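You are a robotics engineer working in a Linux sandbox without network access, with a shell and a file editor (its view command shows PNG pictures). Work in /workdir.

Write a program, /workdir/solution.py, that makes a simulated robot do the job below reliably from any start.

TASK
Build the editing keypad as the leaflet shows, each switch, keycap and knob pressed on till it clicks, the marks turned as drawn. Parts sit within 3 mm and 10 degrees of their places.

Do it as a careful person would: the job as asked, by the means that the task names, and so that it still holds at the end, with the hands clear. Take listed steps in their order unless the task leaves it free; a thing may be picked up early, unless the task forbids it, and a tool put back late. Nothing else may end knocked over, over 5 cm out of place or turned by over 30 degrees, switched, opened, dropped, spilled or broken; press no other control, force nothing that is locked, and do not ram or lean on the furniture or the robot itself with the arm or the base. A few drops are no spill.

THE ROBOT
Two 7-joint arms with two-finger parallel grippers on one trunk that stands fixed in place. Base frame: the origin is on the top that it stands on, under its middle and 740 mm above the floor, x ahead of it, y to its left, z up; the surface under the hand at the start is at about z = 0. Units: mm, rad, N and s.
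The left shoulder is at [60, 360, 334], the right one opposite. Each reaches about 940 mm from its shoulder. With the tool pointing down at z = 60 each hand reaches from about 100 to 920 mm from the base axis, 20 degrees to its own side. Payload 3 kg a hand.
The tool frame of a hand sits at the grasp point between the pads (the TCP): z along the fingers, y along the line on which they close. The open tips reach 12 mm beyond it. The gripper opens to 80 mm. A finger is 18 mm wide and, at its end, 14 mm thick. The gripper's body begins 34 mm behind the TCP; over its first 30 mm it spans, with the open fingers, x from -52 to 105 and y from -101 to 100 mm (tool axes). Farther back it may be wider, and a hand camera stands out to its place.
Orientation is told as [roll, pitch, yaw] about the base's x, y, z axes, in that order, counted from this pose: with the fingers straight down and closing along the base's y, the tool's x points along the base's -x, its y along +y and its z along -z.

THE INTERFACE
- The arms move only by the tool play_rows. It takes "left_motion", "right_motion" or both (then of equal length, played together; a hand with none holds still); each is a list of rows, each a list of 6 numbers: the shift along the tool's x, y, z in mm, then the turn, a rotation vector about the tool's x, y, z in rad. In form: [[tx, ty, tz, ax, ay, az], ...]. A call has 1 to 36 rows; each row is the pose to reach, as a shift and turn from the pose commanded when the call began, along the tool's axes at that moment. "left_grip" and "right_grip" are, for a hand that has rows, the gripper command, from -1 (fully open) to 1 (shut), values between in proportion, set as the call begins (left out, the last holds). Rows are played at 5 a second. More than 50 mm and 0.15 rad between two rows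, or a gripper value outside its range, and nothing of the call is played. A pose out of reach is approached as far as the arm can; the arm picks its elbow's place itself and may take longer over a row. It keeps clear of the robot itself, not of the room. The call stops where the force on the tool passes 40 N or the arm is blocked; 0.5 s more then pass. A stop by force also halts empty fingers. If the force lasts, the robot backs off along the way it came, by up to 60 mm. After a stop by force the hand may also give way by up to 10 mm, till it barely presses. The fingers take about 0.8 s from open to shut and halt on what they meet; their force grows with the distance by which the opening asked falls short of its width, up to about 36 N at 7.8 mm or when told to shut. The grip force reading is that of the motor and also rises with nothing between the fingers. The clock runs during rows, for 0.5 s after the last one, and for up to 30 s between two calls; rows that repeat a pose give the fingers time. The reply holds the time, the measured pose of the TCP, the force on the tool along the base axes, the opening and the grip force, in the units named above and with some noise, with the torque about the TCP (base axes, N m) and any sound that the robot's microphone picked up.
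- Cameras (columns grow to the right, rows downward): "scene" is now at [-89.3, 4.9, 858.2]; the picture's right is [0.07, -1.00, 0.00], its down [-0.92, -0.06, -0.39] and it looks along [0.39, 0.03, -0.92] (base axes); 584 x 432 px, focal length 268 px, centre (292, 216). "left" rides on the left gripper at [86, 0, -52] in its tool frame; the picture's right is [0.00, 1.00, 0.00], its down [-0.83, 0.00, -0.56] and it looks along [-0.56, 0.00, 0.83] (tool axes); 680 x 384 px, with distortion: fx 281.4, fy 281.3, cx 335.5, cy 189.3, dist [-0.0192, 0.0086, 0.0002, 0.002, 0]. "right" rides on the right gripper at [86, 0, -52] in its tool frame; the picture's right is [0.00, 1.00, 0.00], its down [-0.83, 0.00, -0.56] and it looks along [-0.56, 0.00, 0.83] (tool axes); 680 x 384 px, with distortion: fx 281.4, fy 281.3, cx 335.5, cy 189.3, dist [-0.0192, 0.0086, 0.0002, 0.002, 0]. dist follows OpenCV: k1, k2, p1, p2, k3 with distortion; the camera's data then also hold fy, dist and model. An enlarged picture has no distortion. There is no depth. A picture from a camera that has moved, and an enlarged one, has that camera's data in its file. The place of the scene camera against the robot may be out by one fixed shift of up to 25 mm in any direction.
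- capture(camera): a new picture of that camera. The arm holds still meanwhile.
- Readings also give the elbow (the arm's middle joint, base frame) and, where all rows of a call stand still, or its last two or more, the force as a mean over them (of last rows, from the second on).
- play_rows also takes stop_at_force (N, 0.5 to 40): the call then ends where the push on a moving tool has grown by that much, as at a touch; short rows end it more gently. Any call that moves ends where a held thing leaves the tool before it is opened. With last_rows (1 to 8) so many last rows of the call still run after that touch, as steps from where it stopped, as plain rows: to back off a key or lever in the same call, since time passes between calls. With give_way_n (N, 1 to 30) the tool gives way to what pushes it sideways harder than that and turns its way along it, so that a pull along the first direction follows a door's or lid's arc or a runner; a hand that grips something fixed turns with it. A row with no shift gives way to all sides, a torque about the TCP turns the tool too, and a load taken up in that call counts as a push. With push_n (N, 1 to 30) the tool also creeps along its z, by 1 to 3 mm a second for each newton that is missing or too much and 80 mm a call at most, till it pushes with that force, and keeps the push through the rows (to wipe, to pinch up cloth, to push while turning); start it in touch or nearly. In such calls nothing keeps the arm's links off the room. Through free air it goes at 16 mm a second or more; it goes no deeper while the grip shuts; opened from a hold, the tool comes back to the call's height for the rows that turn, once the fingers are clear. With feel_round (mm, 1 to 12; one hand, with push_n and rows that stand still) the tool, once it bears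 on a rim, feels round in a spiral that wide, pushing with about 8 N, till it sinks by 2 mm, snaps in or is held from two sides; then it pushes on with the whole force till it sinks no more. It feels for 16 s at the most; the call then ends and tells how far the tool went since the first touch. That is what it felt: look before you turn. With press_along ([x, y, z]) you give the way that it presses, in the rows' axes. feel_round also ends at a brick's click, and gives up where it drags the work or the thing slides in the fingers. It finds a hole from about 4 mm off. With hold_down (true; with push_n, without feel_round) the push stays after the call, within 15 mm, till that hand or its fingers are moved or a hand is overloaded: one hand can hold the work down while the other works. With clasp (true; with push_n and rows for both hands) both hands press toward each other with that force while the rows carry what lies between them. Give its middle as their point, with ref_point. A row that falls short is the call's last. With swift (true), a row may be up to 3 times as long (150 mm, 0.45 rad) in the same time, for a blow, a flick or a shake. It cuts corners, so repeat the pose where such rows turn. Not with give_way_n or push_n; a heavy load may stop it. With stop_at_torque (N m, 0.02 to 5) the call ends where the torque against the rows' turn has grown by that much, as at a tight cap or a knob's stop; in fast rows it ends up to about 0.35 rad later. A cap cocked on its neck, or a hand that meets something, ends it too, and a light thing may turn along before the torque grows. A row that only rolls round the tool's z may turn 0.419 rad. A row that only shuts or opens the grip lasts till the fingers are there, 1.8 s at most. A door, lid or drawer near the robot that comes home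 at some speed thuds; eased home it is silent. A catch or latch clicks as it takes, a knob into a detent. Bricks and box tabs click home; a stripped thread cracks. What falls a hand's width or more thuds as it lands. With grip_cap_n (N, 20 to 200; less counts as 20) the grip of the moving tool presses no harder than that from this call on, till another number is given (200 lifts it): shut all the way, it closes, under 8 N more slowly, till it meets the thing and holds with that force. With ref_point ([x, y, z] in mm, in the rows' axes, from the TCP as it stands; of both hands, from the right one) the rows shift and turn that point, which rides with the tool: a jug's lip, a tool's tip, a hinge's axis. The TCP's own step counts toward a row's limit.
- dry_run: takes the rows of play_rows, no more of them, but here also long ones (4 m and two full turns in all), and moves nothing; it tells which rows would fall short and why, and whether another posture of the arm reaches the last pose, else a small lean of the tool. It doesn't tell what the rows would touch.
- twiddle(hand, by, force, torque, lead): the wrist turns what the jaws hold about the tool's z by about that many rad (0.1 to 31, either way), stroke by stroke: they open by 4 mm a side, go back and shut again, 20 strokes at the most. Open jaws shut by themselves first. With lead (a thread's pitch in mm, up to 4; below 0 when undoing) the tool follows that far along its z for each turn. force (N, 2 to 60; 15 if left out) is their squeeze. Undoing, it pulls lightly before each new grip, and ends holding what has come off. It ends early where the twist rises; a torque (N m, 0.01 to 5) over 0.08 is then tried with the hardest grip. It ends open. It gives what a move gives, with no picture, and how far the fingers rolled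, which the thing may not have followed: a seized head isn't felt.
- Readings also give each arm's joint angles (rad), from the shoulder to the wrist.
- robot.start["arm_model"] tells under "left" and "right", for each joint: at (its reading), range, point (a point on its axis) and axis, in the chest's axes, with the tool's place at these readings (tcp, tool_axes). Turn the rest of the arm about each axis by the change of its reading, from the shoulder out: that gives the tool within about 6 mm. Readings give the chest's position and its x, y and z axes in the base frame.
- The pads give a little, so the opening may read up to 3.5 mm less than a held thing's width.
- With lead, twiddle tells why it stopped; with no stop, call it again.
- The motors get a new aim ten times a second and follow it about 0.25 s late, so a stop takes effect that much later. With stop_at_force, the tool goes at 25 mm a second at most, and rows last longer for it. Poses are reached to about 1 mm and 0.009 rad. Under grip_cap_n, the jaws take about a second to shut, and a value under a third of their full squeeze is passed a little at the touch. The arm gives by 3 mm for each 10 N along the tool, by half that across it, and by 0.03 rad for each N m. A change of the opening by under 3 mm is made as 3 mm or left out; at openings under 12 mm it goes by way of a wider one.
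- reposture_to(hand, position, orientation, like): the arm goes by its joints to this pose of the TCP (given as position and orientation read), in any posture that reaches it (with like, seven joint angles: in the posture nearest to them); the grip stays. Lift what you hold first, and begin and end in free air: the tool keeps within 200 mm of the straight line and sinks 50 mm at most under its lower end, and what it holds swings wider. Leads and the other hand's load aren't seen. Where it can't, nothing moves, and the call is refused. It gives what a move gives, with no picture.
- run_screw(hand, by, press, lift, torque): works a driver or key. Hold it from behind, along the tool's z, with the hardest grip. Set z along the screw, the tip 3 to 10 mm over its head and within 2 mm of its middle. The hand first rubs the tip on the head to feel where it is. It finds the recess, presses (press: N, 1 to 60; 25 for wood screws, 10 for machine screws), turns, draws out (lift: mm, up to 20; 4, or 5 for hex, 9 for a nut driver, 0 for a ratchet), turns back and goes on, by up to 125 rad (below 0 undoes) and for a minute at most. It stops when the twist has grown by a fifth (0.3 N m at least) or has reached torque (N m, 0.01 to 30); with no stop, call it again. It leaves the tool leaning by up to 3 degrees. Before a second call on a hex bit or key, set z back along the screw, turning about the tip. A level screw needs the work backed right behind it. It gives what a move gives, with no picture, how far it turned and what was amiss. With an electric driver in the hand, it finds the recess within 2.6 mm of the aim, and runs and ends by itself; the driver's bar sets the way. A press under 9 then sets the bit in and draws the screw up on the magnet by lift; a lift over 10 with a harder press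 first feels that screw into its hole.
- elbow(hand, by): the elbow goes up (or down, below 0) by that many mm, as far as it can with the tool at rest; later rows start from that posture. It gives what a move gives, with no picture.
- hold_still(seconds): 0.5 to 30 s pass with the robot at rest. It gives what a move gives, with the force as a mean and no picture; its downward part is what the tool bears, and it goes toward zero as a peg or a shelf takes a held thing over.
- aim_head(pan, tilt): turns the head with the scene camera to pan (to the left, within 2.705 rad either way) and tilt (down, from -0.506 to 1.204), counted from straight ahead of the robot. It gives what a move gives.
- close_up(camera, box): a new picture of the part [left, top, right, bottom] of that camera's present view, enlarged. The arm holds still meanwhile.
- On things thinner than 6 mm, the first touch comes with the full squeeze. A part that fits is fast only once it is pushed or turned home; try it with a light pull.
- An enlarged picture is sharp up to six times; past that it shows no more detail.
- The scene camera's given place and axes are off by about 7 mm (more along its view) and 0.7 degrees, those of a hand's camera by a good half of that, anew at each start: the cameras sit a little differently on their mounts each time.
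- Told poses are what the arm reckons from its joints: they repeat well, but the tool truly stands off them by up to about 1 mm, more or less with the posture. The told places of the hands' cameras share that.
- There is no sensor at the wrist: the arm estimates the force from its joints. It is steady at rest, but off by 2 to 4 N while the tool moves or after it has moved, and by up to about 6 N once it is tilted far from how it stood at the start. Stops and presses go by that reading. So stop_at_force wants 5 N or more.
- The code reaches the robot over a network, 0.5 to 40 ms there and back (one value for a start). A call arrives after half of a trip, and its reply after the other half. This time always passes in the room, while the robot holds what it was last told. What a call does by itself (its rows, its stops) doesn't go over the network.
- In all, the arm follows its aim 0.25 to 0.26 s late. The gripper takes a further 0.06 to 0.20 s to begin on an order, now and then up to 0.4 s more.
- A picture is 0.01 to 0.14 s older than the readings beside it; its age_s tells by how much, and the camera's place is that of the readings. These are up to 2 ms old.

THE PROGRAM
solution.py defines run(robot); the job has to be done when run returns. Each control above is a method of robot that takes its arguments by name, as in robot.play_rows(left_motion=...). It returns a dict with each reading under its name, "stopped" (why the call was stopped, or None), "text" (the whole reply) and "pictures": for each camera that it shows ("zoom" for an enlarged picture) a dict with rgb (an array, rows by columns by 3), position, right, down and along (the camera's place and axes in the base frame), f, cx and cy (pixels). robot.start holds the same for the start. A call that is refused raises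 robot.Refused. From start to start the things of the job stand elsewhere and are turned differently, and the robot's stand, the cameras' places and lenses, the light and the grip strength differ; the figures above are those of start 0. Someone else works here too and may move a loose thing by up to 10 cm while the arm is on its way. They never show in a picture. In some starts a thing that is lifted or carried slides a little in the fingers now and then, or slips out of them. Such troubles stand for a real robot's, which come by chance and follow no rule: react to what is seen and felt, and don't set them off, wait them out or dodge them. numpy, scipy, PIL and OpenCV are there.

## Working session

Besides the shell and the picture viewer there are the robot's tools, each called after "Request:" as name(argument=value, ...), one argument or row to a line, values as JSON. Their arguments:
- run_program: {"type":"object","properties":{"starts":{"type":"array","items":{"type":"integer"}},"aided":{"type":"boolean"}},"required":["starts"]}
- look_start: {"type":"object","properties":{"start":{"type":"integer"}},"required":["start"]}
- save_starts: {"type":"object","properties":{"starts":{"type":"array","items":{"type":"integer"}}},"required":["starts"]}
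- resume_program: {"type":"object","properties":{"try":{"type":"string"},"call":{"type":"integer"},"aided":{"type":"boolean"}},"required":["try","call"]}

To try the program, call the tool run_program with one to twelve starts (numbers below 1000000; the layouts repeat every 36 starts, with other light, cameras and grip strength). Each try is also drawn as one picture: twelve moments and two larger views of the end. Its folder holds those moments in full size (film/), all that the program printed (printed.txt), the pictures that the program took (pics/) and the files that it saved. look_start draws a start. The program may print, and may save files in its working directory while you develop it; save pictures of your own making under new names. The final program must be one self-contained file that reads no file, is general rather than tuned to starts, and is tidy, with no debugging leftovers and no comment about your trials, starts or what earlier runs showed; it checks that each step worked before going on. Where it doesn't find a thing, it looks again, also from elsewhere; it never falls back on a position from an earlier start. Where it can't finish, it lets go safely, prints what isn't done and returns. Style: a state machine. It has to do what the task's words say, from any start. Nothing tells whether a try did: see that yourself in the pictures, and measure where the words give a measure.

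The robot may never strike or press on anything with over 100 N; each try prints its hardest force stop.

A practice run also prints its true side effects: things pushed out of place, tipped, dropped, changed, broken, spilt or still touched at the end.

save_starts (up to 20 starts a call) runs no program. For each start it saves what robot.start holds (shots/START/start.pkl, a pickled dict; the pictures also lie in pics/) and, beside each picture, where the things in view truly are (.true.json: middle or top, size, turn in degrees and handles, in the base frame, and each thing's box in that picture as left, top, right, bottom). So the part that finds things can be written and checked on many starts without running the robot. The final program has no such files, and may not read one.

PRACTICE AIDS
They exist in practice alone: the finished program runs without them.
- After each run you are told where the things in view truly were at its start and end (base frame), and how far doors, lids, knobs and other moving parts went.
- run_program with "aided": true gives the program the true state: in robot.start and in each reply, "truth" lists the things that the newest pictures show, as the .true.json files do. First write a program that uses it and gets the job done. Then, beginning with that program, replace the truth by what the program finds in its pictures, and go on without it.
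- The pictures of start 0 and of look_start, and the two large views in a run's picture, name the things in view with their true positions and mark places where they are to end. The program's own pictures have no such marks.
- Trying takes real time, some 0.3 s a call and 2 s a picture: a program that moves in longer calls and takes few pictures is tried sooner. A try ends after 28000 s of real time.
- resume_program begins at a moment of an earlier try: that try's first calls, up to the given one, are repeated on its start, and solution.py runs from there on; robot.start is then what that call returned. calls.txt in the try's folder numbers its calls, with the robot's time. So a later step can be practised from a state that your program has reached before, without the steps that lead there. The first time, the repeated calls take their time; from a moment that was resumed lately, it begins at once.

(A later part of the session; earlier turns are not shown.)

Request:
run_program(
  starts=[110,112,120,123,124,127,118,108,109,111,113,114],
)

```text
start 110: the program ran to its end; ended at 729 s after 723 calls; force stops 1, the hardest at 40 N; side effects: none; picture: runs/032_start110/film.png
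truly, at the start (base frame, mm): keypad case middle [329.0, 152.0, 19.0], turned 86.0 degrees; white keycap middle [257.0, -172.0, 5.0], turned -77.0 degrees; green keycap middle [416.0, 15.0, 5.0], turned 45.0 degrees; red keycap middle [461.0, 26.0, 5.0], turned -65.0 degrees; orange keycap middle [159.0, -63.0, 5.0], turned -70.0 degrees; knurled knob middle [280.0, 306.0, 9.0], turned -56.0 degrees; knurled knob middle [209.0, -170.0, 9.0], turned 169.0 degrees; leaflet middle [606.0, 179.0, 133.0], turned -90.0 degrees
truly, at the end (base frame, mm): keypad case middle [330.0, 155.0, 19.0], turned 86.0 degrees; key switch middle [309.0, 160.0, 27.0], turned 176.0 degrees; white keycap middle [304.0, 85.0, 36.0], turned 86.0 degrees; key switch middle [353.0, 157.0, 27.0], turned 86.0 degrees; green keycap middle [306.0, 110.0, 36.0], turned 85.0 degrees; black keycap middle [309.0, 160.0, 36.0], turned 176.0 degrees; key switch middle [351.0, 132.0, 27.0], turned 176.0 degrees; purple keycap middle [311.0, 185.0, 36.0], turned 86.0 degrees; blue keycap middle [161.0, 306.0, 5.0], turned 80.0 degrees; key switch middle [311.0, 185.0, 27.0], turned 86.0 degrees; pink keycap middle [351.0, 132.0, 36.0], turned -94.0 degrees; key switch middle [349.0, 107.0, 27.0], turned -94.0 degrees; orange keycap middle [353.0, 157.0, 36.0], turned -94.0 degrees; knurled knob middle [280.0, 306.0, 9.0], turned -56.0 degrees; knurled knob middle [209.0, -170.0, 9.0], turned 169.0 degrees
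Not done: blue keycap, knob 1, knob 2

start 112: the program ran to its end; ended at 886 s after 836 calls; force stops 2, the hardest at 40 N; side effects: none; picture: runs/032_start112/film.png
truly, at the start (base frame, mm): keypad case middle [299.0, 189.0, 19.0], turned -93.0 degrees; white keycap middle [156.0, -20.0, 5.0], turned 121.0 degrees; green keycap middle [421.0, -28.0, 5.0], turned 33.0 degrees; yellow keycap middle [442.0, 288.0, 5.0], turned 3.0 degrees; black keycap middle [371.0, -105.0, 5.0], turned 136.0 degrees; key switch middle [427.0, 128.0, 8.0], turned 46.0 degrees; blue keycap middle [456.0, 60.0, 5.0], turned 14.0 degrees; pink keycap middle [426.0, 185.0, 5.0], turned 169.0 degrees; knurled knob middle [502.0, -61.0, 9.0], turned 119.0 degrees; leaflet middle [591.0, 232.0, 133.0], turned -88.0 degrees
truly, at the end (base frame, mm): keypad case middle [298.0, 178.0, 19.0], turned -92.0 degrees; key switch middle [318.0, 149.0, 27.0], turned 178.0 degrees; green keycap middle [321.0, 224.0, 36.0], turned -92.0 degrees; yellow keycap middle [320.0, 199.0, 36.0], turned 88.0 degrees; key switch middle [319.0, 174.0, 27.0], turned -92.0 degrees; black keycap middle [319.0, 174.0, 36.0], turned 178.0 degrees; purple keycap middle [318.0, 149.0, 36.0], turned -92.0 degrees; red keycap middle [278.0, 251.0, 36.0], turned -92.0 degrees; blue keycap middle [277.0, 226.0, 36.0], turned 88.0 degrees; key switch middle [320.0, 199.0, 27.0], turned -2.0 degrees; pink keycap middle [276.0, 201.0, 36.0], turned 88.0 degrees; orange keycap middle [275.0, 176.0, 36.0], turned -2.0 degrees; knurled knob middle [273.0, 112.0, 35.0], turned 163.0 degrees; knurled knob middle [317.0, 110.0, 35.0], turned -169.0 degrees; leaflet middle [591.0,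 232.0, 133.0], turned -88.0 degrees
The keypad is built.

start 120: the program ran to its end; ended at 1636 s after 2281 calls; force stops 1, the hardest at 40 N; side effects: none; picture: runs/032_start120/film.png
truly, at the start (base frame, mm): keypad case middle [139.0, 194.0, 19.0], turned -111.0 degrees; key switch middle [355.0, 394.0, 8.0], turned -64.0 degrees; white keycap middle [397.0, -143.0, 5.0], turned -11.0 degrees; green keycap middle [272.0, -66.0, 5.0], turned 52.0 degrees; key switch middle [273.0, 368.0, 8.0], turned -60.0 degrees; key switch middle [326.0, 87.0, 8.0], turned -166.0 degrees; blue keycap middle [269.0, 114.0, 5.0], turned 66.0 degrees; key switch middle [322.0, 309.0, 8.0], turned -83.0 degrees; knurled knob middle [296.0, 235.0, 9.0], turned -18.0 degrees; knurled knob middle [349.0, 190.0, 9.0], turned -149.0 degrees; leaflet middle [497.0, 145.0, 133.0], turned -90.0 degrees
truly, at the end (base frame, mm): keypad case middle [187.0, 114.0, 19.0], turned -91.0 degrees; white keycap middle [397.0, -143.0, 5.0], turned -11.0 degrees; key switch middle [186.0, 405.0, 8.0], turned -131.0 degrees; yellow keycap middle [251.0, -9.0, 5.0], turned 69.0 degrees; black keycap middle [206.0, -58.0, 5.0], turned -129.0 degrees; key switch middle [207.0, 86.0, 27.0], turned -91.0 degrees; purple keycap middle [186.0, -162.0, 5.0], turned 115.0 degrees; red keycap middle [257.0, -130.0, 5.0], turned -42.0 degrees; key switch middle [164.0, 186.0, 27.0], turned 89.0 degrees; blue keycap middle [280.0, 38.0, 5.0], turned -21.0 degrees; pink keycap middle [36.0, -117.0, 5.0], turned -104.0 degrees; orange keycap middle [5.0, 90.0, 5.0], turned 42.0 degrees; knurled knob middle [296.0, 235.0, 9.0], turned -18.0 degrees
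Not done: switch 9, white keycap, green keycap, yellow keycap, black keycap, purple keycap, red keycap, blue keycap, pink keycap, orange keycap, knob 1, knob 2

start 123: the program ran to its end; ended at 966 s after 942 calls; force stops 2, the hardest at 40 N; side effects: none; picture: runs/032_start123/film.png
truly, at the start (base frame, mm): keypad case middle [302.0, 64.0, 19.0], turned -105.0 degrees; white keycap middle [396.0, -256.0, 5.0], turned 31.0 degrees; green keycap middle [109.0, -50.0, 5.0], turned -80.0 degrees; yellow keycap middle [212.0, -169.0, 5.0], turned -57.0 degrees; black keycap middle [161.0, -85.0, 5.0], turned 158.0 degrees; purple keycap middle [232.0, -249.0, 5.0], turned 30.0 degrees; red keycap middle [417.0, -150.0, 5.0], turned 160.0 degrees; pink keycap middle [171.0, -268.0, 5.0], turned 55.0 degrees; orange keycap middle [305.0, -231.0, 5.0], turned -117.0 degrees; knurled knob middle [441.0, 280.0, 9.0], turned -120.0 degrees; knurled knob middle [252.0, -80.0, 9.0], turned -136.0 degrees; leaflet middle [547.0, 36.0, 133.0], turned -88.0 degrees
truly, at the end (base frame, mm): keypad case middle [305.0, 67.0, 19.0], turned -104.0 degrees; key switch middle [288.0, 94.0, 27.0], turned -104.0 degrees; white keycap middle [343.0, 131.0, 36.0], turned -104.0 degrees; key switch middle [324.0, 59.0, 27.0], turned 166.0 degrees; green keycap middle [337.0, 107.0, 36.0], turned -104.0 degrees; key switch middle [337.0, 107.0, 27.0], turned -14.0 degrees; yellow keycap middle [330.0, 83.0, 36.0], turned -104.0 degrees; key switch middle [294.0, 118.0, 27.0], turned 76.0 degrees; black keycap middle [324.0, 59.0, 36.0], turned 166.0 degrees; key switch middle [318.0, 35.0, 27.0], turned -14.0 degrees; key switch middle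 [300.0, 142.0, 27.0], turned -14.0 degrees; red keycap middle [300.0, 142.0, 36.0], turned 76.0 degrees; key switch middle [282.0, 70.0, 27.0], turned -104.0 degrees; blue keycap middle [294.0, 118.0, 36.0], turned 75.0 degrees; key switch middle [330.0, 83.0, 27.0], turned -104.0 degrees; pink keycap middle [288.0, 94.0, 36.0], turned 75.0 degrees
The keypad is built.

start 124: the program ran to its end; ended at 832 s after 876 calls; force stops 2, the hardest at 40 N; side effects: none; picture: runs/032_start124/film.png
truly, at the start (base frame, mm): keypad case middle [239.0, 6.0, 19.0], turned 6.0 degrees; white keycap middle [398.0, 37.0, 5.0], turned -35.0 degrees; green keycap middle [185.0, -179.0, 5.0], turned -136.0 degrees; yellow keycap middle [323.0, -134.0, 5.0], turned -49.0 degrees; black keycap middle [177.0, 158.0, 5.0], turned -105.0 degrees; purple keycap middle [406.0, -18.0, 5.0], turned -121.0 degrees; key switch middle [416.0, 248.0, 8.0], turned 153.0 degrees; blue keycap middle [267.0, -168.0, 5.0], turned 60.0 degrees; pink keycap middle [415.0, -113.0, 5.0], turned -101.0 degrees; knurled knob middle [366.0, 343.0, 9.0], turned 108.0 degrees; knurled knob middle [235.0, -99.0, 9.0], turned 131.0 degrees; leaflet middle [587.0, 49.0, 133.0], turned -89.0 degrees
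truly, at the end (base frame, mm): keypad case middle [237.0, 9.0, 19.0], turned 6.0 degrees; white keycap middle [163.0, 23.0, 36.0], turned 6.0 degrees; green keycap middle [188.0, 25.0, 36.0], turned 6.0 degrees; yellow keycap middle [212.0, 28.0, 36.0], turned 6.0 degrees; black keycap middle [237.0, 31.0, 36.0], turned -84.0 degrees; purple keycap middle [262.0, 33.0, 36.0], turned 6.0 degrees; red keycap middle [167.0, -21.0, 36.0], turned -84.0 degrees; key switch middle [262.0, 33.0, 27.0], turned 96.0 degrees; blue keycap middle [192.0, -18.0, 36.0], turned 96.0 degrees; pink keycap middle [217.0, -16.0, 36.0], turned -175.0 degrees; orange keycap middle [242.0, -13.0, 36.0], turned 6.0 degrees; knurled knob middle [306.0, -7.0, 35.0], turned 114.0 degrees; knurled knob middle [301.0, 37.0, 35.0], turned 137.0 degrees
The keypad is built.

start 127: the program ran to its end; ended at 1014 s after 998 calls; force stops 1, the hardest at 40 N; side effects: none; picture: runs/032_start127/film.png
truly, at the start (base frame, mm): keypad case middle [284.0, 177.0, 19.0], turned -82.0 degrees; white keycap middle [456.0, 71.0, 5.0], turned 0.0 degrees; green keycap middle [418.0, -166.0, 5.0], turned -167.0 degrees; key switch middle [445.0, 318.0, 8.0], turned -24.0 degrees; yellow keycap middle [383.0, 131.0, 5.0], turned 32.0 degrees; key switch middle [426.0, 446.0, 8.0], turned -155.0 degrees; black keycap middle [286.0, -12.0, 5.0], turned -51.0 degrees; key switch middle [474.0, 525.0, 8.0], turned 96.0 degrees; purple keycap middle [374.0, 209.0, 5.0], turned -7.0 degrees; red keycap middle [189.0, 80.0, 5.0], turned 51.0 degrees; blue keycap middle [171.0, 225.0, 5.0], turned 127.0 degrees; key switch middle [396.0, 274.0, 8.0], turned -108.0 degrees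; pink keycap middle [402.0, -55.0, 5.0], turned 46.0 degrees; key switch middle [430.0, 208.0, 8.0], turned -108.0 degrees; orange keycap middle [319.0, 329.0, 5.0], turned 84.0 degrees; knurled knob middle [225.0, 330.0, 9.0], turned 117.0 degrees
truly, at the end (base frame, mm): keypad case middle [286.0, 172.0, 19.0], turned -82.0 degrees; white keycap middle [297.0, 246.0, 36.0], turned -82.0 degrees; green keycap middle [301.0, 221.0, 36.0], turned -82.0 degrees; key switch middle [307.0, 172.0, 27.0], turned -82.0 degrees; yellow keycap middle [304.0, 197.0, 36.0], turned 98.0 degrees; black keycap middle [307.0, 172.0, 36.0], turned -82.0 degrees; key switch middle [311.0, 147.0, 27.0], turned 98.0 degrees; purple keycap middle [311.0, 147.0, 36.0], turned -82.0 degrees; red keycap middle [253.0, 240.0, 36.0], turned 8.0 degrees; blue keycap middle [257.0, 215.0, 36.0], turned -172.0 degrees; key switch middle [304.0, 197.0, 27.0], turned -172.0 degrees; pink keycap middle [260.0, 191.0, 36.0], turned 98.0 degrees; key switch middle [301.0, 221.0, 27.0], turned 8.0 degrees; orange keycap middle [264.0, 166.0, 36.0], turned 98.0 degrees; knurled knob middle [273.0, 102.0, 35.0], turned 61.0 degrees; knurled knob middle [316.0, 109.0, 35.0], turned 134.0 degrees
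The keypad is built.

start 118: the program ran to its end; ended at 702 s after 752 calls; force stops 0; side effects: none; picture: runs/032_start118/film.png
truly, at the start (base frame, mm): keypad case middle [280.0, 90.0, 19.0], turned -90.0 degrees; white keycap middle [199.0, 75.0, 5.0], turned 167.0 degrees; purple keycap middle [269.0, -124.0, 5.0], turned -86.0 degrees; red keycap middle [202.0, -79.0, 5.0], turned 77.0 degrees; knurled knob middle [250.0, -79.0, 9.0], turned -174.0 degrees; knurled knob middle [455.0, -128.0, 9.0], turned -19.0 degrees; leaflet middle [590.0, 1.0, 133.0], turned -91.0 degrees
truly, at the end (base frame, mm): keypad case middle [282.0, 90.0, 19.0], turned -89.0 degrees; key switch middle [258.0, 162.0, 27.0], turned 91.0 degrees; white keycap middle [302.0, 162.0, 36.0], turned -90.0 degrees; key switch middle [258.0, 137.0, 27.0], turned 91.0 degrees; green keycap middle [302.0, 137.0, 36.0], turned -89.0 degrees; key switch middle [258.0, 112.0, 27.0], turned 90.0 degrees; yellow keycap middle [302.0, 112.0, 36.0], turned 91.0 degrees; key switch middle [259.0, 87.0, 27.0], turned -179.0 degrees; black keycap middle [303.0, 87.0, 36.0], turned -180.0 degrees; key switch middle [302.0, 112.0, 27.0], turned 91.0 degrees; purple keycap middle [303.0, 62.0, 36.0], turned -89.0 degrees; key switch middle [302.0, 162.0, 27.0], turned -180.0 degrees; red keycap middle [258.0, 162.0, 36.0], turned 91.0 degrees; key switch middle [302.0, 137.0, 27.0], turned 91.0 degrees; blue keycap middle [258.0, 137.0, 36.0], turned 1.0 degrees; key switch middle [303.0, 87.0, 27.0], turned -89.0 degrees
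The keypad is built.

start 108: the program ran to its end; ended at 830 s after 846 calls; force stops 0; side effects: none; picture: runs/032_start108/film.png
truly, at the start (base frame, mm): keypad case middle [335.0, 165.0, 19.0], turned -165.0 degrees; white keycap middle [189.0, 116.0, 5.0], turned -43.0 degrees; key switch middle [111.0, 41.0, 8.0], turned 113.0 degrees; green keycap middle [151.0, -242.0, 5.0], turned -49.0 degrees; yellow keycap middle [361.0, -44.0, 5.0], turned 42.0 degrees; key switch middle [105.0, 127.0, 8.0], turned -56.0 degrees; black keycap middle [382.0, -91.0, 5.0], turned 94.0 degrees; purple keycap middle [258.0, -16.0, 5.0], turned 99.0 degrees; red keycap middle [329.0, 53.0, 5.0], turned 46.0 degrees; blue keycap middle [292.0, -79.0, 5.0], turned 65.0 degrees; pink keycap middle [172.0, 44.0, 5.0], turned -164.0 degrees; orange keycap middle [167.0, -96.0, 5.0], turned 144.0 degrees; knurled knob middle [382.0, 362.0, 9.0], turned -111.0 degrees; knurled knob middle [232.0, -184.0, 9.0], turned 130.0 degrees; leaflet middle [601.0, 106.0, 133.0], turned -92.0 degrees
truly, at the end (base frame, mm): keypad case middle [328.0, 158.0, 19.0], turned -166.0 degrees; white keycap middle [403.0, 156.0, 36.0], turned -166.0 degrees; key switch middle [320.0, 180.0, 27.0], turned 14.0 degrees; green keycap middle [379.0, 150.0, 36.0], turned -166.0 degrees; yellow keycap middle [355.0, 144.0, 36.0], turned 15.0 degrees; black keycap middle [331.0, 137.0, 36.0], turned 105.0 degrees; key switch middle [344.0, 186.0, 27.0], turned 14.0 degrees; purple keycap middle [306.0, 131.0, 36.0], turned -165.0 degrees; key switch middle [306.0, 131.0, 27.0], turned 15.0 degrees; red keycap middle [392.0, 199.0, 36.0], turned 15.0 degrees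; blue keycap middle [368.0, 192.0, 36.0], turned 14.0 degrees; pink keycap middle [344.0, 186.0, 36.0], turned -166.0 degrees; orange keycap middle [320.0, 180.0, 36.0], turned 104.0 degrees; knurled knob middle [269.0, 121.0, 35.0], turned 95.0 degrees; knurled knob middle [258.0, 164.0, 35.0], turned -30.0 degrees
The keypad is built.

start 109: the program ran to its end; ended at 1051 s after 1060 calls; force stops 3, the hardest at 40 N; side effects: none; picture: runs/032_start109/film.png
truly, at the start (base frame, mm): keypad case middle [169.0, -67.0, 19.0], turned -128.0 degrees; white keycap middle [374.0, -93.0, 5.0], turned 157.0 degrees; black keycap middle [497.0, -252.0, 5.0], turned 2.0 degrees; red keycap middle [430.0, -176.0, 5.0], turned -113.0 degrees; blue keycap middle [251.0, -265.0, 5.0], turned 123.0 degrees; orange keycap middle [206.0, -332.0, 5.0], turned -78.0 degrees; knurled knob middle [302.0, 152.0, 9.0], turned -141.0 degrees; knurled knob middle [364.0, -245.0, 9.0], turned -60.0 degrees; leaflet middle [588.0, -4.0, 133.0], turned -89.0 degrees
truly, at the end (base frame, mm): keypad case middle [239.0, -136.0, 19.0], turned -90.0 degrees; white keycap middle [259.0, -64.0, 36.0], turned -89.0 degrees; green keycap middle [259.0, -89.0, 36.0], turned -90.0 degrees; yellow keycap middle [259.0, -114.0, 36.0], turned -89.0 degrees; black keycap middle [260.0, -139.0, 36.0], turned 0.0 degrees; purple keycap middle [260.0, -164.0, 36.0], turned -90.0 degrees; key switch middle [216.0, -139.0, 27.0], turned -90.0 degrees; blue keycap middle [215.0, -89.0, 36.0], turned 91.0 degrees; key switch middle [260.0, -164.0, 27.0], turned -90.0 degrees; pink keycap middle [215.0, -114.0, 36.0], turned -90.0 degrees; orange keycap middle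 [216.0, -139.0, 36.0], turned 0.0 degrees; knurled knob middle [260.0, -203.0, 35.0], turned -133.0 degrees; knurled knob middle [216.0, -203.0, 35.0], turned -59.0 degrees
The keypad is built.

start 111: the program ran to its end; ended at 863 s after 875 calls; force stops 0; side effects: none; picture: runs/032_start111/film.png
truly, at the start (base frame, mm): keypad case middle [292.0, 54.0, 19.0], turned 170.0 degrees; white keycap middle [295.0, -69.0, 5.0], turned 60.0 degrees; key switch middle [332.0, 526.0, 8.0], turned -81.0 degrees; green keycap middle [163.0, 186.0, 5.0], turned 143.0 degrees; key switch middle [435.0, 91.0, 8.0], turned -71.0 degrees; yellow keycap middle [136.0, -15.0, 5.0], turned -27.0 degrees; black keycap middle [218.0, -160.0, 5.0], turned 53.0 degrees; purple keycap middle [487.0, -157.0, 5.0], turned -159.0 degrees; red keycap middle [278.0, -188.0, 5.0], turned -120.0 degrees; key switch middle [347.0, 223.0, 8.0], turned 118.0 degrees; blue keycap middle [276.0, 220.0, 5.0], turned -88.0 degrees; key switch middle [51.0, 133.0, 8.0], turned 46.0 degrees; pink keycap middle [393.0, 214.0, 5.0], turned 117.0 degrees; key switch middle [482.0, 411.0, 8.0], turned 59.0 degrees; orange keycap middle [270.0, -134.0, 5.0], turned 8.0 degrees; knurled knob middle [363.0, 307.0, 9.0], turned -112.0 degrees
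truly, at the end (base frame, mm): keypad case middle [280.0, 42.0, 19.0], turned 169.0 degrees; white keycap middle [346.0, 8.0, 36.0], turned 169.0 degrees; key switch middle [306.0, 61.0, 27.0], turned -101.0 degrees; green keycap middle [322.0, 12.0, 36.0], turned 169.0 degrees; key switch middle [346.0, 8.0, 27.0], turned -101.0 degrees; yellow keycap middle [297.0, 17.0, 36.0], turned -11.0 degrees; key switch middle [322.0, 12.0, 27.0], turned -101.0 degrees; black keycap middle [273.0, 22.0, 36.0], turned -11.0 degrees; key switch middle [273.0, 22.0, 27.0], turned 169.0 degrees; purple keycap middle [248.0, 27.0, 36.0], turned 168.0 degrees; key switch middle [297.0, 17.0, 27.0], turned 169.0 degrees; red keycap middle [355.0, 51.0, 36.0], turned -101.0 degrees; key switch middle [248.0, 27.0, 27.0], turned 79.0 degrees; blue keycap middle [330.0, 56.0, 36.0], turned -101.0 degrees; key switch middle [330.0, 56.0, 27.0], turned -11.0 degrees; pink keycap middle [306.0, 61.0, 36.0], turned 169.0 degrees
The keypad is built.

start 113: the program ran to its end; ended at 867 s after 841 calls; force stops 1, the hardest at 40 N; side effects: none; picture: runs/032_start113/film.png
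truly, at the start (base frame, mm): keypad case middle [219.0, -44.0, 19.0], turned 162.0 degrees; white keycap middle [178.0, -257.0, 5.0], turned 110.0 degrees; green keycap middle [355.0, -229.0, 5.0], turned 50.0 degrees; yellow keycap middle [272.0, -327.0, 5.0], turned 39.0 degrees; purple keycap middle [130.0, -224.0, 5.0], turned -47.0 degrees; red keycap middle [330.0, -166.0, 5.0], turned 64.0 degrees; key switch middle [382.0, -9.0, 8.0], turned 22.0 degrees; pink keycap middle [418.0, -301.0, 5.0], turned 24.0 degrees; knurled knob middle [210.0, 340.0, 9.0], turned -19.0 degrees; knurled knob middle [314.0, 83.0, 9.0], turned 43.0 degrees; leaflet middle [572.0, 29.0, 133.0], turned -86.0 degrees
truly, at the end (base frame, mm): keypad case middle [220.0, -43.0, 19.0], turned 161.0 degrees; white keycap middle [281.0, -86.0, 36.0], turned 161.0 degrees; green keycap middle [258.0, -78.0, 36.0], turned 161.0 degrees; key switch middle [187.0, -54.0, 27.0], turned 71.0 degrees; black keycap middle [210.0, -62.0, 36.0], turned -109.0 degrees; purple keycap middle [187.0, -54.0, 36.0], turned 161.0 degrees; red keycap middle [296.0, -44.0, 36.0], turned 71.0 degrees; blue keycap middle [272.0, -36.0, 36.0], turned 71.0 degrees; pink keycap middle [248.0, -28.0, 36.0], turned -19.0 degrees; orange keycap middle [224.0, -20.0, 36.0], turned -19.0 degrees; knurled knob middle [150.0, -41.0, 35.0], turned 125.0 degrees; knurled knob middle [164.0, 1.0, 35.0], turned 39.0 degrees
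The keypad is built.

start 114: the program ran to its end; ended at 964 s after 861 calls; force stops 0; side effects: none; picture: runs/032_start114/film.png
truly, at the start (base frame, mm): keypad case middle [280.0, 190.0, 19.0], turned -90.0 degrees; key switch middle [399.0, 329.0, 8.0], turned 9.0 degrees; black keycap middle [395.0, 132.0, 5.0], turned -75.0 degrees; key switch middle [423.0, 188.0, 8.0], turned -87.0 degrees; blue keycap middle [445.0, 276.0, 5.0], turned 73.0 degrees; knurled knob middle [174.0, 118.0, 9.0], turned 129.0 degrees; leaflet middle [594.0, 165.0, 133.0], turned -88.0 degrees
truly, at the end (base frame, mm): keypad case middle [286.0, 189.0, 19.0], turned -93.0 degrees; key switch middle [308.0, 210.0, 27.0], turned -93.0 degrees; key switch middle [306.0, 160.0, 27.0], turned -3.0 degrees; yellow keycap middle [308.0, 210.0, 36.0], turned -93.0 degrees; key switch middle [307.0, 185.0, 27.0], turned -93.0 degrees; black keycap middle [307.0, 185.0, 36.0], turned -93.0 degrees; purple keycap middle [306.0, 160.0, 36.0], turned -93.0 degrees; pink keycap middle [265.0, 212.0, 36.0], turned 87.0 degrees; orange keycap middle [263.0, 187.0, 36.0], turned -93.0 degrees; knurled knob middle [260.0, 123.0, 35.0], turned -71.0 degrees; knurled knob middle [304.0, 121.0, 35.0], turned 123.0 degrees
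The keypad is built.
```

```bash
cd /workdir && python dev/brief.py 'runs/032_start*' odd | cut -c1-220 | head -120
```

```text
== runs/032_start108
 <find_case> <survey>
218 r swit(105,127)>s7 z2.8 w13.3 <ASIDE>
343 r swit(117,44,-0.3)>Non z-0.2 w14.5
526 x4 r oran(168,-95)>ora z0.3 w17.2 <ASTRAY> <ASIDE>
637 r gree(153,-239,0.8)>Non z0.2 w17.0
687 l knob(382,362)>k1 z-0.2 w20.9 h-0.1,-0.3/0.9 h-0.3,-0.3/1.0 h-0.2,-0.4/0.9 h-0.4,-0.3/0.9 <ASIDE>
764 l knob(232,-183)>Non z1.6 w21.4
790 r knob(309,-111)>k2 z0.1 w21.4 h-0.6,0.5/0.8 T2.3 P16.6* a0.8/0.7 <finish> end 824.10
== runs/032_start109
 <find_case> <survey>
46 l case(127,-120)>Non <slide> z1.7 w49.6
135 x3 l swit(310,58)>s2 <GONE> <lose> <search> S E[sw z-8.1 t50 0.17]
189 l swit(146,90)>s3 z0.2 w14.5 <ASTRAY> h1.2,-0.3/1.0 T0.6 C0.9 C3.6 H-0.7* a0.3/1.0
228 x6 l swit(367,160)>s4 z-0.4 w14.5 h1.5,-0.1/1.0 T0.3 C0.3 <!!> C3.1 H-0.4* a0.2/1.0
297 l swit(396,274)>s6 z0.2 w14.5 h0.2,-0.2/1.0 T0.4 C0.6 <!!> C3.5 H-0.4* a0.3/1.0 <ASTRAY>
327 x30 r swit(143,233,-0.5)>Non z0.3 w14.5
459 r swit(284,239)>s9 z0.3 w14.5 h0.3,-0.4/1.0 T1.0 C1.3 <!!> C3.7 H-0.7* a0.1/0.8
636 l oran(209,-331,-0.3)>Non z-0.1 w17.2
684 l blac(498,-256)>Non z-0.3 w17.2
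705 l blac(381,-190)>bla z2.0 w17.2 <DROP> <search> S
744 l purp(444,68,-0.3)>Non z0.4 w17.0
791 l knob(363,-245)>k1 z0.0 w21.1 h0.3,0.3/1.0 T1.2 P10.9 C10.9 P11.4 C11.4 P11.7 C11.9 P12.3 h1.0,0.6/0.2 <ASIDE>
855 l knob(375,-211)>k2 z-0.5 w20.9 h0.1,0.3/1.0 h0.0,0.4/1.0 h0.1,0.4/1.0 T1.8 P10.0 C10.0 P10.2 C10.2 P10.4 C10.3 P10.3 h-2.1,-0.8/0.5 <ASIDE>
921 l knob(380,-210)>k1 z-0.1 w20.9 h0.3,0.6/1.0 h0.3,0.6/1.0 h0.3,0.6/1.0 T1.6 P6.8 C6.7 P11.0 C10.8 P11.1 C10.9 P11.3 h-1.8,-1.4/0.9 <ASIDE>
1018 l knob(301,152)>k1 z0.1 w21.3 h0.1,0.1/1.0 T1.8 P16.7* a1.0/0.8 <finish> end 1043.10
== runs/032_start110
 <find_case> <survey>
111 l swit(408,309)>s3 z-0.6 w14.4 h0.1,-0.7/1.0 <!!> T2.0 H-0.2* a0.5/0.8
298 r swit(225,329,-0.3)>Non z-0.5 w14.4
369 l swit(325,440,-0.3)>Non z-0.2 w14.4
623 l blue(172,285,0.8)>Non z0.1 w0.0 <lose> <search> S
652 l purp(236,112)>Non z0.0 w17.0
675 l purp(259,-10)>pur z0.0 w17.0 h-0.9,-0.4/1.0 T2.4 P4.5* a1.2/1.0 <survey> <survey> <survey> <finish> end 707.60
== runs/032_start111
 <find_case> <survey>
80 r swit(290,158)>s2 z0.3 w14.5 <DROP> <search> S S E[sw z23.9 t100 0.91]
106 x10 r swit(266,95,-0.5)>Non z-0.3 w14.8
421 x4 l swit(475,412,-0.3)>Non z1.4 w14.5
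485 l whit(294,-69)>whi z0.1 w0.0 <lose> <search> S E[wh z22.3 t71 0.1]
544 l blac(217,-162)>bla z1.1 w17.0 <DROP> <search> S S E[bl z23.9 t1 0.97]
572 x10 l blac(268,3)>Non z0.2 w16.5
750 r yell(137,-18,-0.3)>Non z-0.3 w17.0
830 r knob(361,305)>k2 z0.3 w21.0 h0.6,1.1/0.9 T2.2 P12.3* a1.7/0.8 <finish> end 852.70
== runs/032_start112
 <find_case> <survey> <search> S
62 l swit(372,320)>s3 z0.4 w14.6 h1.1,-0.7/1.0 T0.7 C1.2 <!!> C3.8 <!!> H-1.1* a0.2/0.8
94 l swit(360,356)>s4 z0.5 w14.6 <!!> <ASIDE>
193 r swit(314,350)>s1 z0.1 w14.6 <ASIDE>
329 l swit(160,269,0.8)>Non z0.2 w14.7
407 l swit(263,478,-0.3)>Non z-0.3 w14.6
487 l swit(389,469)>Non z0.0 w14.6
809 l knob(100,475,0.8)>Non z0.2 w21.1
852 l knob(260,3)>k2 z-0.2 w21.1 h0.2,-0.1/1.0 T1.6 P6.8 C7.0 P17.4* a1.0/0.9 <finish> end 878.20
== runs/032_start113
 <find_case> <find_case> <find_case> <find_case> <survey>
158 l swit(259,75)>s3 z0.3 w14.6 h-0.1,0.2/1.0 T1.2 C3.8 <!!> H0.0* a0.3/0.8
304 r swit(282,341)>s7 z0.0 w14.6 <ASTRAY> h0.4,-0.4/1.0 T2.5 H0.2* a0.2/1.0
332 r swit(139,239,-0.5)>Non <GONE> <lose> <search> S
348 r swit(130,230,-0.5)>Non z0.8 w14.6
408 r swit(384,225,-0.3)>Non z-0.3 w14.6
661 x4 l purp(137,-210,-0.3)>Non z-0.1 w17.2
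719 l whit(185,-246,-0.3)>Non z-0.5 w17.1
783 l knob(228,347,-0.5)>Non z0.2 w21.1
820 x8 r knob(321,125)>k1 z-0.2 w20.9 h-0.6,2.9/1.0 T2.1 P13.5* a0.7/0.8 <finish> end 856.90
== runs/032_start114
 <find_case> <survey> <search> S
117 r swit(301,350)>s1 z0.5 w14.4 <DROP> <search> S S
313 l swit(206,500,0.3)>Non z-0.2 w14.5
397 l swit(250,400,-0.5)>Non z0.0 w14.5
489 r swit(137,245,0.8)>Non z-0.1 w13.6
885 l knob(113,523,-0.5)>Non z1.4 w21.1
931 l knob(250,-34)>k2 z-0.1 w21.2 h-0.6,0.1/1.0 T4.2 P11.9* a0.9/0.8 <finish> end 956.50
== runs/032_start118
 <find_case> <survey>
299 l swit(191,385,0.8)>Non z0.2 w14.7
559 r gree(318,-76)>gre <GONE> <lose> <search> S E[gr z-11.4 t73 0.01]
588 x10 r gree(296,-166)>Non z-0.1 w17.2 <ASIDE>
667 r knob(455,-128)>k2 z1.4 w20.9 h-0.8,0.3/1.0 T-0.1 C3.6 P12.7* a1.6/0.9 <finish> end 694.60
== runs/032_start120
 <find_case> <ASTRAY> <survey> <search> S <search> S S E[sw z-5.7 t125 0.19] S E[sw z14.1 t31 0.28] S S
191 x29 l blue(268,115)>Non z0.1 w17.2
219 l yell(258,156,-0.3)>Non z0.3 w16.9
251 x4 l swit(263,238,-0.3)>Non z-0.1 w14.6
289 x4 l case(134,125)>Non <slide> z0.5 w5.7
318 l case(142,82)>Non <slide> <ASTRAY> z106.1 w0.0
356 l case(142,82)>Non <slide> <ASTRAY> z107.0 w0.0
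394 x6 l case(164,77)>Non <slide> z0.3 w5.7
490 r swit(273,369)>s1 z-0.1 w14.6 <ASIDE>
587 r swit(419,-239)>s2 z-0.2 w14.6 <DROP> <search> S S E[sw z0.5 t76 0.91]
616 x10 r swit(323,135,0.6)>Non z-0.0 w14.8
686 r swit(419,-245)>s3 z-0.1 w14.6 h1.0,-0.6/1.0 T-0.1 C1.2 C3.3 <!!> H-0.6* a0.3/0.8
721 x8 l swit(87,477,0.9)>Non z-0.3 w13.4
766 r swit(299,142)>s4 z0.4 w14.6 <DROP> <search> S S E[sw z0.4 t100 0.95]
803 x10 r swit(317,142)>Non z-0.3 w15.0
862 l swit(225,459,-0.5)>Non z-0.5 w14.6
903 r swit(379,-195)>s6 z0.0 w14.6 <DROP> <search> S S S E[sw z0.4 t76 0.93]
954 x14 r swit(274,-8,-0.5)>Non z-0.5 w14.8
1027 x115 l swit(210,330,-0.5)>Non z-0.3 w14.6
1160 x109 l swit(355,395)>Non z0.2 w14.6
1233 r swit(379,-199)>s8 z1.0 w14.6 h0.3,-0.5/1.0 T-0.2 C-0.2 C-0.1 C3.9 H-0.5* a0.2/0.8 <survey> <search> S S S E[sw z36.6 t168 0.15] S <survey> <search> S S S E[sw z23.4 t160 0.16] E[sw z2.7 t137 0.24] S <survey> <sear
== runs/032_start123
 <find_case> <survey>
94 r swit(240,195)>s2 z-0.2 w14.4 <ASIDE>
189 r swit(310,-109)>s3 z-0.7 w14.4 h0.3,-0.4/1.0 T0.1 C0.5 <!!> C2.4 H-0.3* a0.2/0.8
320 r swit(83,218,-0.5)>Non <!!>
323 r swit(97,221,-0.5)>Non z-0.1 w14.4
388 x31 l swit(188,319,0.8)>Non z-0.6 w14.8
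463 l swit(192,383,0.8)>Non z-0.3 w14.8
495 l swit(309,-116)>s9 z0.3 w14.4 h0.9,-0.6/1.0 T0.7 C3.7 <!!> H-0.5* a0.3/1.0
676 l pink(173,-266,-0.5)>Non z0.1 w17.2
731 l gree(110,-53,-0.3)>Non z0.2 w17.2
762 x6 r gree(311,-109)>Non z0.2 w17.2
818 r purp(235,-247,0.3)>Non z0.2 w17.2
898 r knob(436,283,-0.3)>Non z-0.3 w21.4 <search> S
932 x4 r knob(342,-110)>k2 z0.2 w21.1 h-0.3,-0.1/1.0 T0.9 C3.1 P16.6* a0.8/1.0 <finish> end 958.60
== runs/032_start124
 <find_case> <survey> <search> S
132 x1 r swit(276,368)>s2 z-0.3 w14.3 h0.6,-0.1/1.0 <!!> T2.6 H0.0* a0.9/0.8
162 r swit(285,194)>s3 z-0.1 w14.3 h1.0,-0.0/1.0 T1.1 C3.2 <!!> H0.1* a0.3/0.8
```

```bash
cd /workdir && cat src/80_builder.py
```

```text
# ---------------------------------------------------------------- the state machine

IN_HAND = np.array([1.5, 1.5, 1.0, 0.015, 0.015, 0.05])
# For the first and the later searches: the faintest suspect that is followed up, and the poorest fit that is believed.
STANDARDS = ((0.15, 0.7), (0.08, 0.6), (0.04, 0.48))
PATIENCE = 24  # how many plans in a row may fail to fill a slot


class Builder(Crew):
    """Each state does one step, checks it, and returns the next state."""

    def __init__(self, robot):
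        super().__init__(robot)
        self.job, self.fresh, self.clue = None, [], (HIDDEN_ZONE, False)
        self.plans, self.searches, self.surveys = 0, 0, 0

    def run(self):
        state = self.clear_view
        while state:
            log(state.__name__, max(arm.time for arm in self.arms))  #DBG
            if max(arm.time for arm in self.arms) > TIME_CAP and state == self.choose: state = self.finish  #DBG
            try:
                state = state()
            except self.robot.Refused as refusal:
                print("The robot refused a call:", refusal)
                state = None if state == self.finish else self.finish
        undone = [slot.name for slot in self.bench.empty_slots()]
        print("Not done: " + ", ".join(undone) if undone else "The keypad is built.")

    def setback(self, at, state):
        self.planner.setbacks.append(at)
        return state

    # ---- getting to know the bench

    def clear_view(self):
        """Parks the arms out of the scene camera's way, the left one clear of the wall beside the table."""
        left, right = self.arms
        for arm in self.arms:
            arm.move(np.r_[min(arm.at[0], 400), arm.at[1:]])
        right.reposture(right.park)
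        self.robot.aim_head(pan=0.0, tilt=1.2)
        self.bench.right_edge = find_edge(self.scene())
        left.park[1] = min(left.park[1], self.bench.right_edge + TABLE_WIDTH - 75)
        left.reposture(left.park)
        return self.find_case

    def find_case(self):
        """Finds the case with the scene camera and then with a hand's, and learns from it how both sit."""
        self.use(None)
        self.plans += 1
        bench, whole, shape = self.bench, self.scene(), case_shape(self.bench.slots)
        bench.leaflet = find_leaflet(whole)
        for guess in guess_case(whole, np.array([280.0, 60.0]), (220, 360)):
            bench.case, box = guess, zoom_box(whole, guess(at_height(CASE_RIM, PLATE_Z)), 15)
            before = fit_case(self.scene(box), shape, [guess], 20.0)
            if (before or self.plans > 1) and self.look_at_case():
                break
        else:
            return self.find_case if self.plans < 4 else self.finish
        self.use(None)
        close = self.scene(box)
        after = before and fit_case(close, shape, [before], 20.0)
        fixed = after and apart(before, after) < 2 and calibrate([(close, after)], shape, bench.case, SCENE_LEEWAY)
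        if not fixed or np.linalg.norm(fixed[0][:3]) > 50:
            return self.find_case if self.plans < 4 else self.survey
        self.scene_fix = fixed[0]
        whole = self.scene()
        bench.leaflet, bench.leaflet_margin, bench.right_edge = find_leaflet(whole), 9.0, find_edge(whole)
        log("    scene", bench.right_edge, self.scene_fix[:3], np.degrees(self.scene_fix[3:]), "leaflet", bench.leaflet.p, float(np.degrees(bench.leaflet.yaw)))  #DBG
        return self.survey

    def survey(self):
        """Looks the whole table over, and forgets what was thought to be there or to be out of reach."""
        self.surveys, self.searches, self.bench.parts = self.surveys + 1, 0, []
        self.scan_table()
        for planner in self.planners.values():
            planner.setbacks.clear()
        return self.choose

    def search(self):
        """Looks for the missing parts. One that turns out to sit in its slot only needs a push."""
        bench, known = self.bench, list(self.bench.parts)
        self.searches = 0 if self.hunt(*self.clue, *STANDARDS[self.searches]) else self.searches + 1
        self.clue = (self.clue[0], False)
        self.fresh = [part for part in bench.parts if part not in known]
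        for part, slot in itertools.product(self.fresh, bench.empty_slots()):
            if bench.sits_in(part, slot):
                bench.parts.remove(part)
                for arm in self.arms_for(part.middle):
                    for goal in self.planners[arm].over_slot(slot, bench.case):
                        if self.use(arm) and self.go(goal):
                            self.job = Job(part, Grip(goal, part.kind.width), goal, slot)
                            return self.push_home
        return self.choose

    # ---- planning

    def in_reach(self, case, margin):
        """Whether some hand gets at each empty slot of a case at this pose."""
        return all(any(planner.over_slot(slot, case, margin) for planner in self.planners.values())
                   for slot in self.bench.empty_slots())

    def shifts(self, parts, cases=()):
        """The choices of moving one of these parts to a free spot."""
        return [lambda planner, part=part: planner.shifting(part, self.bench.free_spots(part, cases)) for part in parts]

    def slides(self, places):
        """The choices of sliding the case to the first of these places that is in reach, or of clearing its way."""
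        target = next((case for margin in (20, 5) for case in places if self.in_reach(case, margin)), None)
        if target is None:
            return []
        return self.shifts(self.bench.in_the_way(target), [target]) or [lambda planner: planner.sliding(target)]

    def clearings(self, part):
        """The choices that make room for a hand at a part: moving other parts aside, or else the case."""
        def leaves_room(case, points):
            return min(clearances(points, [(KEYPAD_BODY, case)])) > 0

        bench, planners = self.bench, self.planners.values()
        ways = (sweep(grip.at, grip.gape, True) for grip in part_grips(part)
                if any(planner.reaches(grip.at) for planner in planners) and bench.hand_room(grip.at, grip.gape) > 0)
        ways = [points[points[:, 2] < 66] for points in ways if bench.fixed_room(points) > 0]
        log("    stuck", part.kind.name, part.middle, len(ways))  #DBG
        blockers = [bench.blockers(points, part) for points in ways if leaves_room(bench.case, points)]
        yield from self.shifts(min(filter(None, blockers), key=len, default=[]))
        if part.bottom < 3 and len(blockers) < 0.7 * len(ways):
            ways = ways[::len(ways) // 12 + 1]
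            yield from self.slides([case for case in bench.case_places()
                                    if all(leaves_room(case, points) for points in ways)])

    def choices(self):
        """What could be done next, the most pressing first, each as a function that gives a planner's jobs."""
        bench, slots = self.bench, self.bench.next_slots()
        fallen = [part for part in bench.parts if not part.standing]
        wanted = [part for part in bench.parts if part.standing and any(slot.kind is part.kind for slot in slots)]
        yield from self.shifts(fallen + bench.neighbours(fallen))
        if not self.in_reach(bench.case, 0):
            yield from self.slides(list(bench.case_places()))
        yield lambda planner: planner.fitting(slots)
        yield from self.shifts(wanted + bench.neighbours(wanted))
        for part in fallen + wanted:
            yield from self.clearings(part)

    def choose(self):
        """Picks the next job and the arm for it."""
        bench = self.bench
        self.plans += 1
        if not bench.empty_slots() or self.plans > PATIENCE:
            return self.finish
        if bench.missing() and self.searches < len(STANDARDS) and all(part.standing for part in bench.parts):
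            return self.search
        for choice in self.choices():
            costs = {arm: job.cost + 0.7 * (arm is not self.arm) for arm in self.arms_for(bench.case.p)
                     for job in itertools.islice(choice(self.planners[arm]), 1)}
            for arm in sorted(costs, key=costs.get):
                self.job = self.use(arm) and self.planner.first_possible(choice(self.planner))
                if self.job:
                    log("  JOB", arm.side, self.job.part.kind.name if self.job.part else "case", self.job.grip.at, "->", self.job.slot and self.job.slot.name, self.job.goal, len(self.job.way))  #DBG
                    return self.approach if self.job.part else self.slide
        return self.survey if self.surveys < 4 else self.finish

    # ---- moving things

    def close_on(self, grip):
        """Lowers the fingers round a thing and shuts them; tells whether they hold it."""
        arm = self.arm
        if not (arm.move(backed(grip.at, 24), step=15) and arm.creep(grip.at, (10, 0), (1.2, 1.2, 0.5))):
            if arm.pose.p[2] - grip.at[2] > 2:
                return False
            arm.move(at_level(arm.at, arm.pose.p[2] + 0.7))
        arm.grip(0)
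        log("    gripped", arm.pose.p[2] - grip.at[2], arm.width)  #DBG
        return arm.holding and 0.65 * grip.width < arm.width < grip.opening - 3

    def release(self, height=CARRY):
        self.arm.grip(self.job.grip.opening)
        self.arm.rise(height)

    def slide(self):
        """Takes the case by its shafts and slides it over the table."""
        arm, job, before = self.arm, self.job, self.bench.case
        there = arm.move(*job.way, rest=1, opening=job.grip.gape) and self.measure_case(arm.look())
        if there and apart(before, self.bench.case) > 3:
            return self.choose
        if there and self.close_on(job.grip):
            arm.move(raised(arm.at, 1.5))
            arm.move(raised(job.goal, 1.5), rest=1, step=5, stop_at_force=18)
            arm.touch_down(job.goal[2] + 0.5)
            moved = arm.pose @ pose_of(job.grip.at).inverse() @ before
            self.bench.case = Pose.flat(*moved.p[:2], before.p[2], moved.yaw)
        self.release(90)
        self.look_at_case()
        for each in self.arms:
            each.calibrated = False
        return self.setback(job.grip.at, self.choose)

    def approach(self):
        """Goes over the part and looks whether it is still there."""
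        arm, job, bench, part, planned = self.arm, self.job, self.bench, self.job.part, self.job.grip.at
        if not arm.move(*job.way, rest=1, opening=job.grip.gape):
            return self.setback(job.grip.at, self.choose)
        found = part.standing and bench.recognise(arm.look([part.middle], 32), part)
        if found:
            log("    seen", found.pose.p - part.pose.p, found.score)  #DBG
            job.follow(found)
        elif part.standing and part not in self.fresh:
            log("    not there")  #DBG
            return self.lose
        for at in (job.grip.at, planned):
            if apart(pose_of(at), pose_of(job.grip.at), 10) < 2 and not arm.trouble([at]):
                job.grip.at = at
                if bench.room(at, job.grip.gape, job.part) > -1:
                    return self.take
        return self.setback(planned, self.choose)

    def take(self):
        arm, job = self.arm, self.job
        if not self.close_on(job.grip):
            self.release()
            return self.lose
        job.held = arm.pose.inverse() @ job.part.pose
        job.held.p[1] = job.grip.holding(job.part.pose).p[1]
        self.bench.forget(job.part)
        return self.carry

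    def lose(self):
        """The part isn't where it was thought to be, and the ones next to it may have been moved as well."""
        for part in [self.job.part] + self.bench.neighbours([self.job.part]):
            self.bench.forget(part)
        self.clue = (self.job.part.middle, True)
        return self.setback(self.job.grip.at, self.choose)

    def carry(self):
        arm, job = self.arm, self.job
        if arm.rise(hover(arm.at)[2]) and (arm.slouches or not self.planner.way(job.goal)):
            self.go_ready()
        if arm.stopped or not self.go(job.goal, step=25) or not arm.holding:
            return self.mishap
        return self.aim if job.slot else self.set_down

    def mishap(self):
        """The part has left the fingers, or can't be brought to its goal."""
        arm, job = self.arm, self.job
        arm.move(arm.at, rest=2)
        log("    MISHAP", arm.width, arm.pose.p)  #DBG
        if not arm.holding:
            self.clue = (arm.pose.p * (1, 1, 0), False)
            arm.move(at_level(arm.at, max(100, arm.at[2])))
            return self.choose
        self.planner.setbacks.append(job.goal)
        job.slot, job.tries = None, job.tries + 1
        if job.tries > 9:
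            job.goal = at_level(arm.at, job.grip.at[2])
            return self.set_down
        spots = self.bench.free_spots(job.part)
        goals = self.planner.landings(job.part, job.held, job.grip.opening, job.goal[4], spots)
        job.goal = next((goal for goal in goals if self.planner.way(goal)), job.grip.at)
        return self.carry

    def set_down(self):
        """Lowers the part till it touches, lets go and looks how it stands."""
        arm, job = self.arm, self.job
        if arm.creep(job.goal, (6,), 3.0):
            arm.touch_down(job.goal[2] - 0.3)
        if arm.pose.p[2] > job.goal[2] + 9 and job.tries < 9:
            return self.mishap
        middle = (arm.pose @ job.held)(job.part.kind.middle)
        self.release()
        self.fresh = self.bench.note(arm.look([middle], 32), middle, (40, 40))
        self.clue = self.clue if self.fresh else (middle, True)
        log("    set down", middle, [(part.kind.name, part.pose.p) for part in self.fresh])  #DBG
        return self.choose

    # ---- fitting a part

    def aim(self):
        """Measures how the part sits in the fingers and where its slot is, and brings the two together."""
        arm, job, slot, kind = self.arm, self.job, self.job.slot, self.job.slot.kind
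        view = arm.look([arm.pose(job.held.p) + 6 * UP], 15)
        pose, edges = fit([view], kind.shape, view.tool @ job.held, IN_HAND, (2.5, 1.2, 0.6, 0.5))
        held = view.tool.inverse() @ pose
        log("    held", held.p - job.held.p, np.degrees(job.held.step_to(held)[3:]), agreement(edges, pose, kind is not KNOB), agreement(edges, pose, False), held.p)  #DBG
        if likeness(kind, pose, edges) < 0.67 or pose.tilt > 0.08 or abs(held.p[0]) > 4:
            return self.mishap
        view = arm.look()
        view.screens.append((kind.body, pose))
        job.tries += 1
        if not self.measure_case(view):
            return self.carry if job.tries < 4 and self.look_at_case() and arm.holding else self.mishap
        case = self.bench.case
        yaw = arm.pose.yaw + wrap(case.yaw - (pose if kind.period else arm.pose).yaw, kind.period or np.pi)
        job.goal = stance(case((*slot.home.p[:2], slot.rim)) - tool_pose((0, 0, 0), yaw)(held.p), yaw)
        if job.tries > 5 or self.bench.room(job.goal, job.grip.opening) < -0.5 or arm.trouble([job.goal]):
            return self.mishap
        if apart(pose_of(hover(job.goal)), arm.pose) > 15:
            return self.carry
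        job.held = held
        if not arm.move(raised(job.goal, 9), step=15):
            return self.mishap
        arm.creep(job.goal, (6, 4, 2), (0.45, 0.45, 1.0), held.p)
        return self.press if arm.holding and arm.pose.p[2] < job.goal[2] + 4 else self.mishap

    def press(self):
        """Sets the part on its slot with a light touch, rubs it into the opening if need be, and pushes.
        The fingers meet the plate before a switch is home, so that is only started here."""
        arm, job, slot = self.arm, self.job, self.job.slot
        rim, partly = job.goal[2], slot.kind is SWITCH
        depth = min(2.6, job.held.p[2] - TIPS - 0.6) if partly else slot.rim - slot.home.p[2] + 1.5

        def entered():
            return arm.clicked or arm.pose.p[2] < rim - depth

        arm.clicked = False
        arm.touch_down(rim - 5)
        log("    touch", rim - arm.pose.p[2], arm.clicked, depth)  #DBG
        for radius, force in ((0, 22), (1.2, 25), (2.3, 28), (3.4, 31)):
            if (radius or partly) and arm.holding and not entered():
                arm.circle(min(rim - min(depth + 2, 4), arm.pose.p[2] - 1), radius)
                log("    circle", rim - arm.pose.p[2], arm.clicked, arm.force, arm.pose.p[:2] - job.goal[:2])  #DBG
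            if not partly and arm.holding and not entered() and arm.pose.p[2] < rim - 1.1:
                arm.touch_down(rim - depth - 0.55 * force, force)
                log("    push", rim - arm.pose.p[2], arm.clicked, arm.force)  #DBG
        if not entered():
            job.tries += 1
            return self.aim if arm.rise(hover(job.goal)[2]) and arm.holding else self.mishap
        job.goal[:2] = arm.pose.p[:2]
        self.release(CARRY if arm.clicked else rim + slot.kind.top - slot.kind.tips + 2)
        return self.check if arm.clicked else self.push_home

    def push_home(self):
        """Pushes on top of the part with the shut fingers till it clicks."""
        arm, job, slot = self.arm, self.job, self.job.slot
        home = self.bench.case.p[2] + slot.home.p[2] + slot.kind.top + TIPS
        arm.clicked = False
        arm.move(at_level(job.goal, home + 6), step=15)
        arm.grip(0)
        for force in (22, 32):
            if not arm.clicked:
                arm.touch_down(home - 14, force)
                log("    home", arm.pose.p[2] - home, arm.clicked, arm.force)  #DBG
                level = arm.pose.p[2]
                arm.rise(home + 3)
        arm.move(at_level(arm.at, CARRY + 10), rest=1, opening=job.grip.opening)
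        if arm.clicked or level < home + 0.7:
            return self.check
        self.clue = (self.bench.middle_of(slot), True)
        return self.choose

    def check(self):
        """Looks whether the part sits in its slot as the leaflet shows. In doubt, it finds the case anew
        and looks from other sides."""
        bench, slot = self.bench, self.job.slot
        slot.filled = True
        if not bench.shows(self.arm.look([bench.middle_of(slot)], 20), slot):
            views = self.views_of(bench.middle_of(slot), 85, 20, 3) if self.look_at_case() else []
            slot.filled, self.clue = any(bench.shows(view, slot) for view in views), (bench.middle_of(slot), True)
        self.plans = 0 if slot.filled else self.plans
        return self.choose

    def finish(self):
        """Puts down whatever is still held and takes the hands away."""
        arm = self.arm
        if arm and arm.holding:
            self.go(self.job.grip.at)
            arm.touch_down(self.job.grip.at[2])
            self.release()
        self.use(None)
        return None


def run(robot):
    Builder(robot).run()
```

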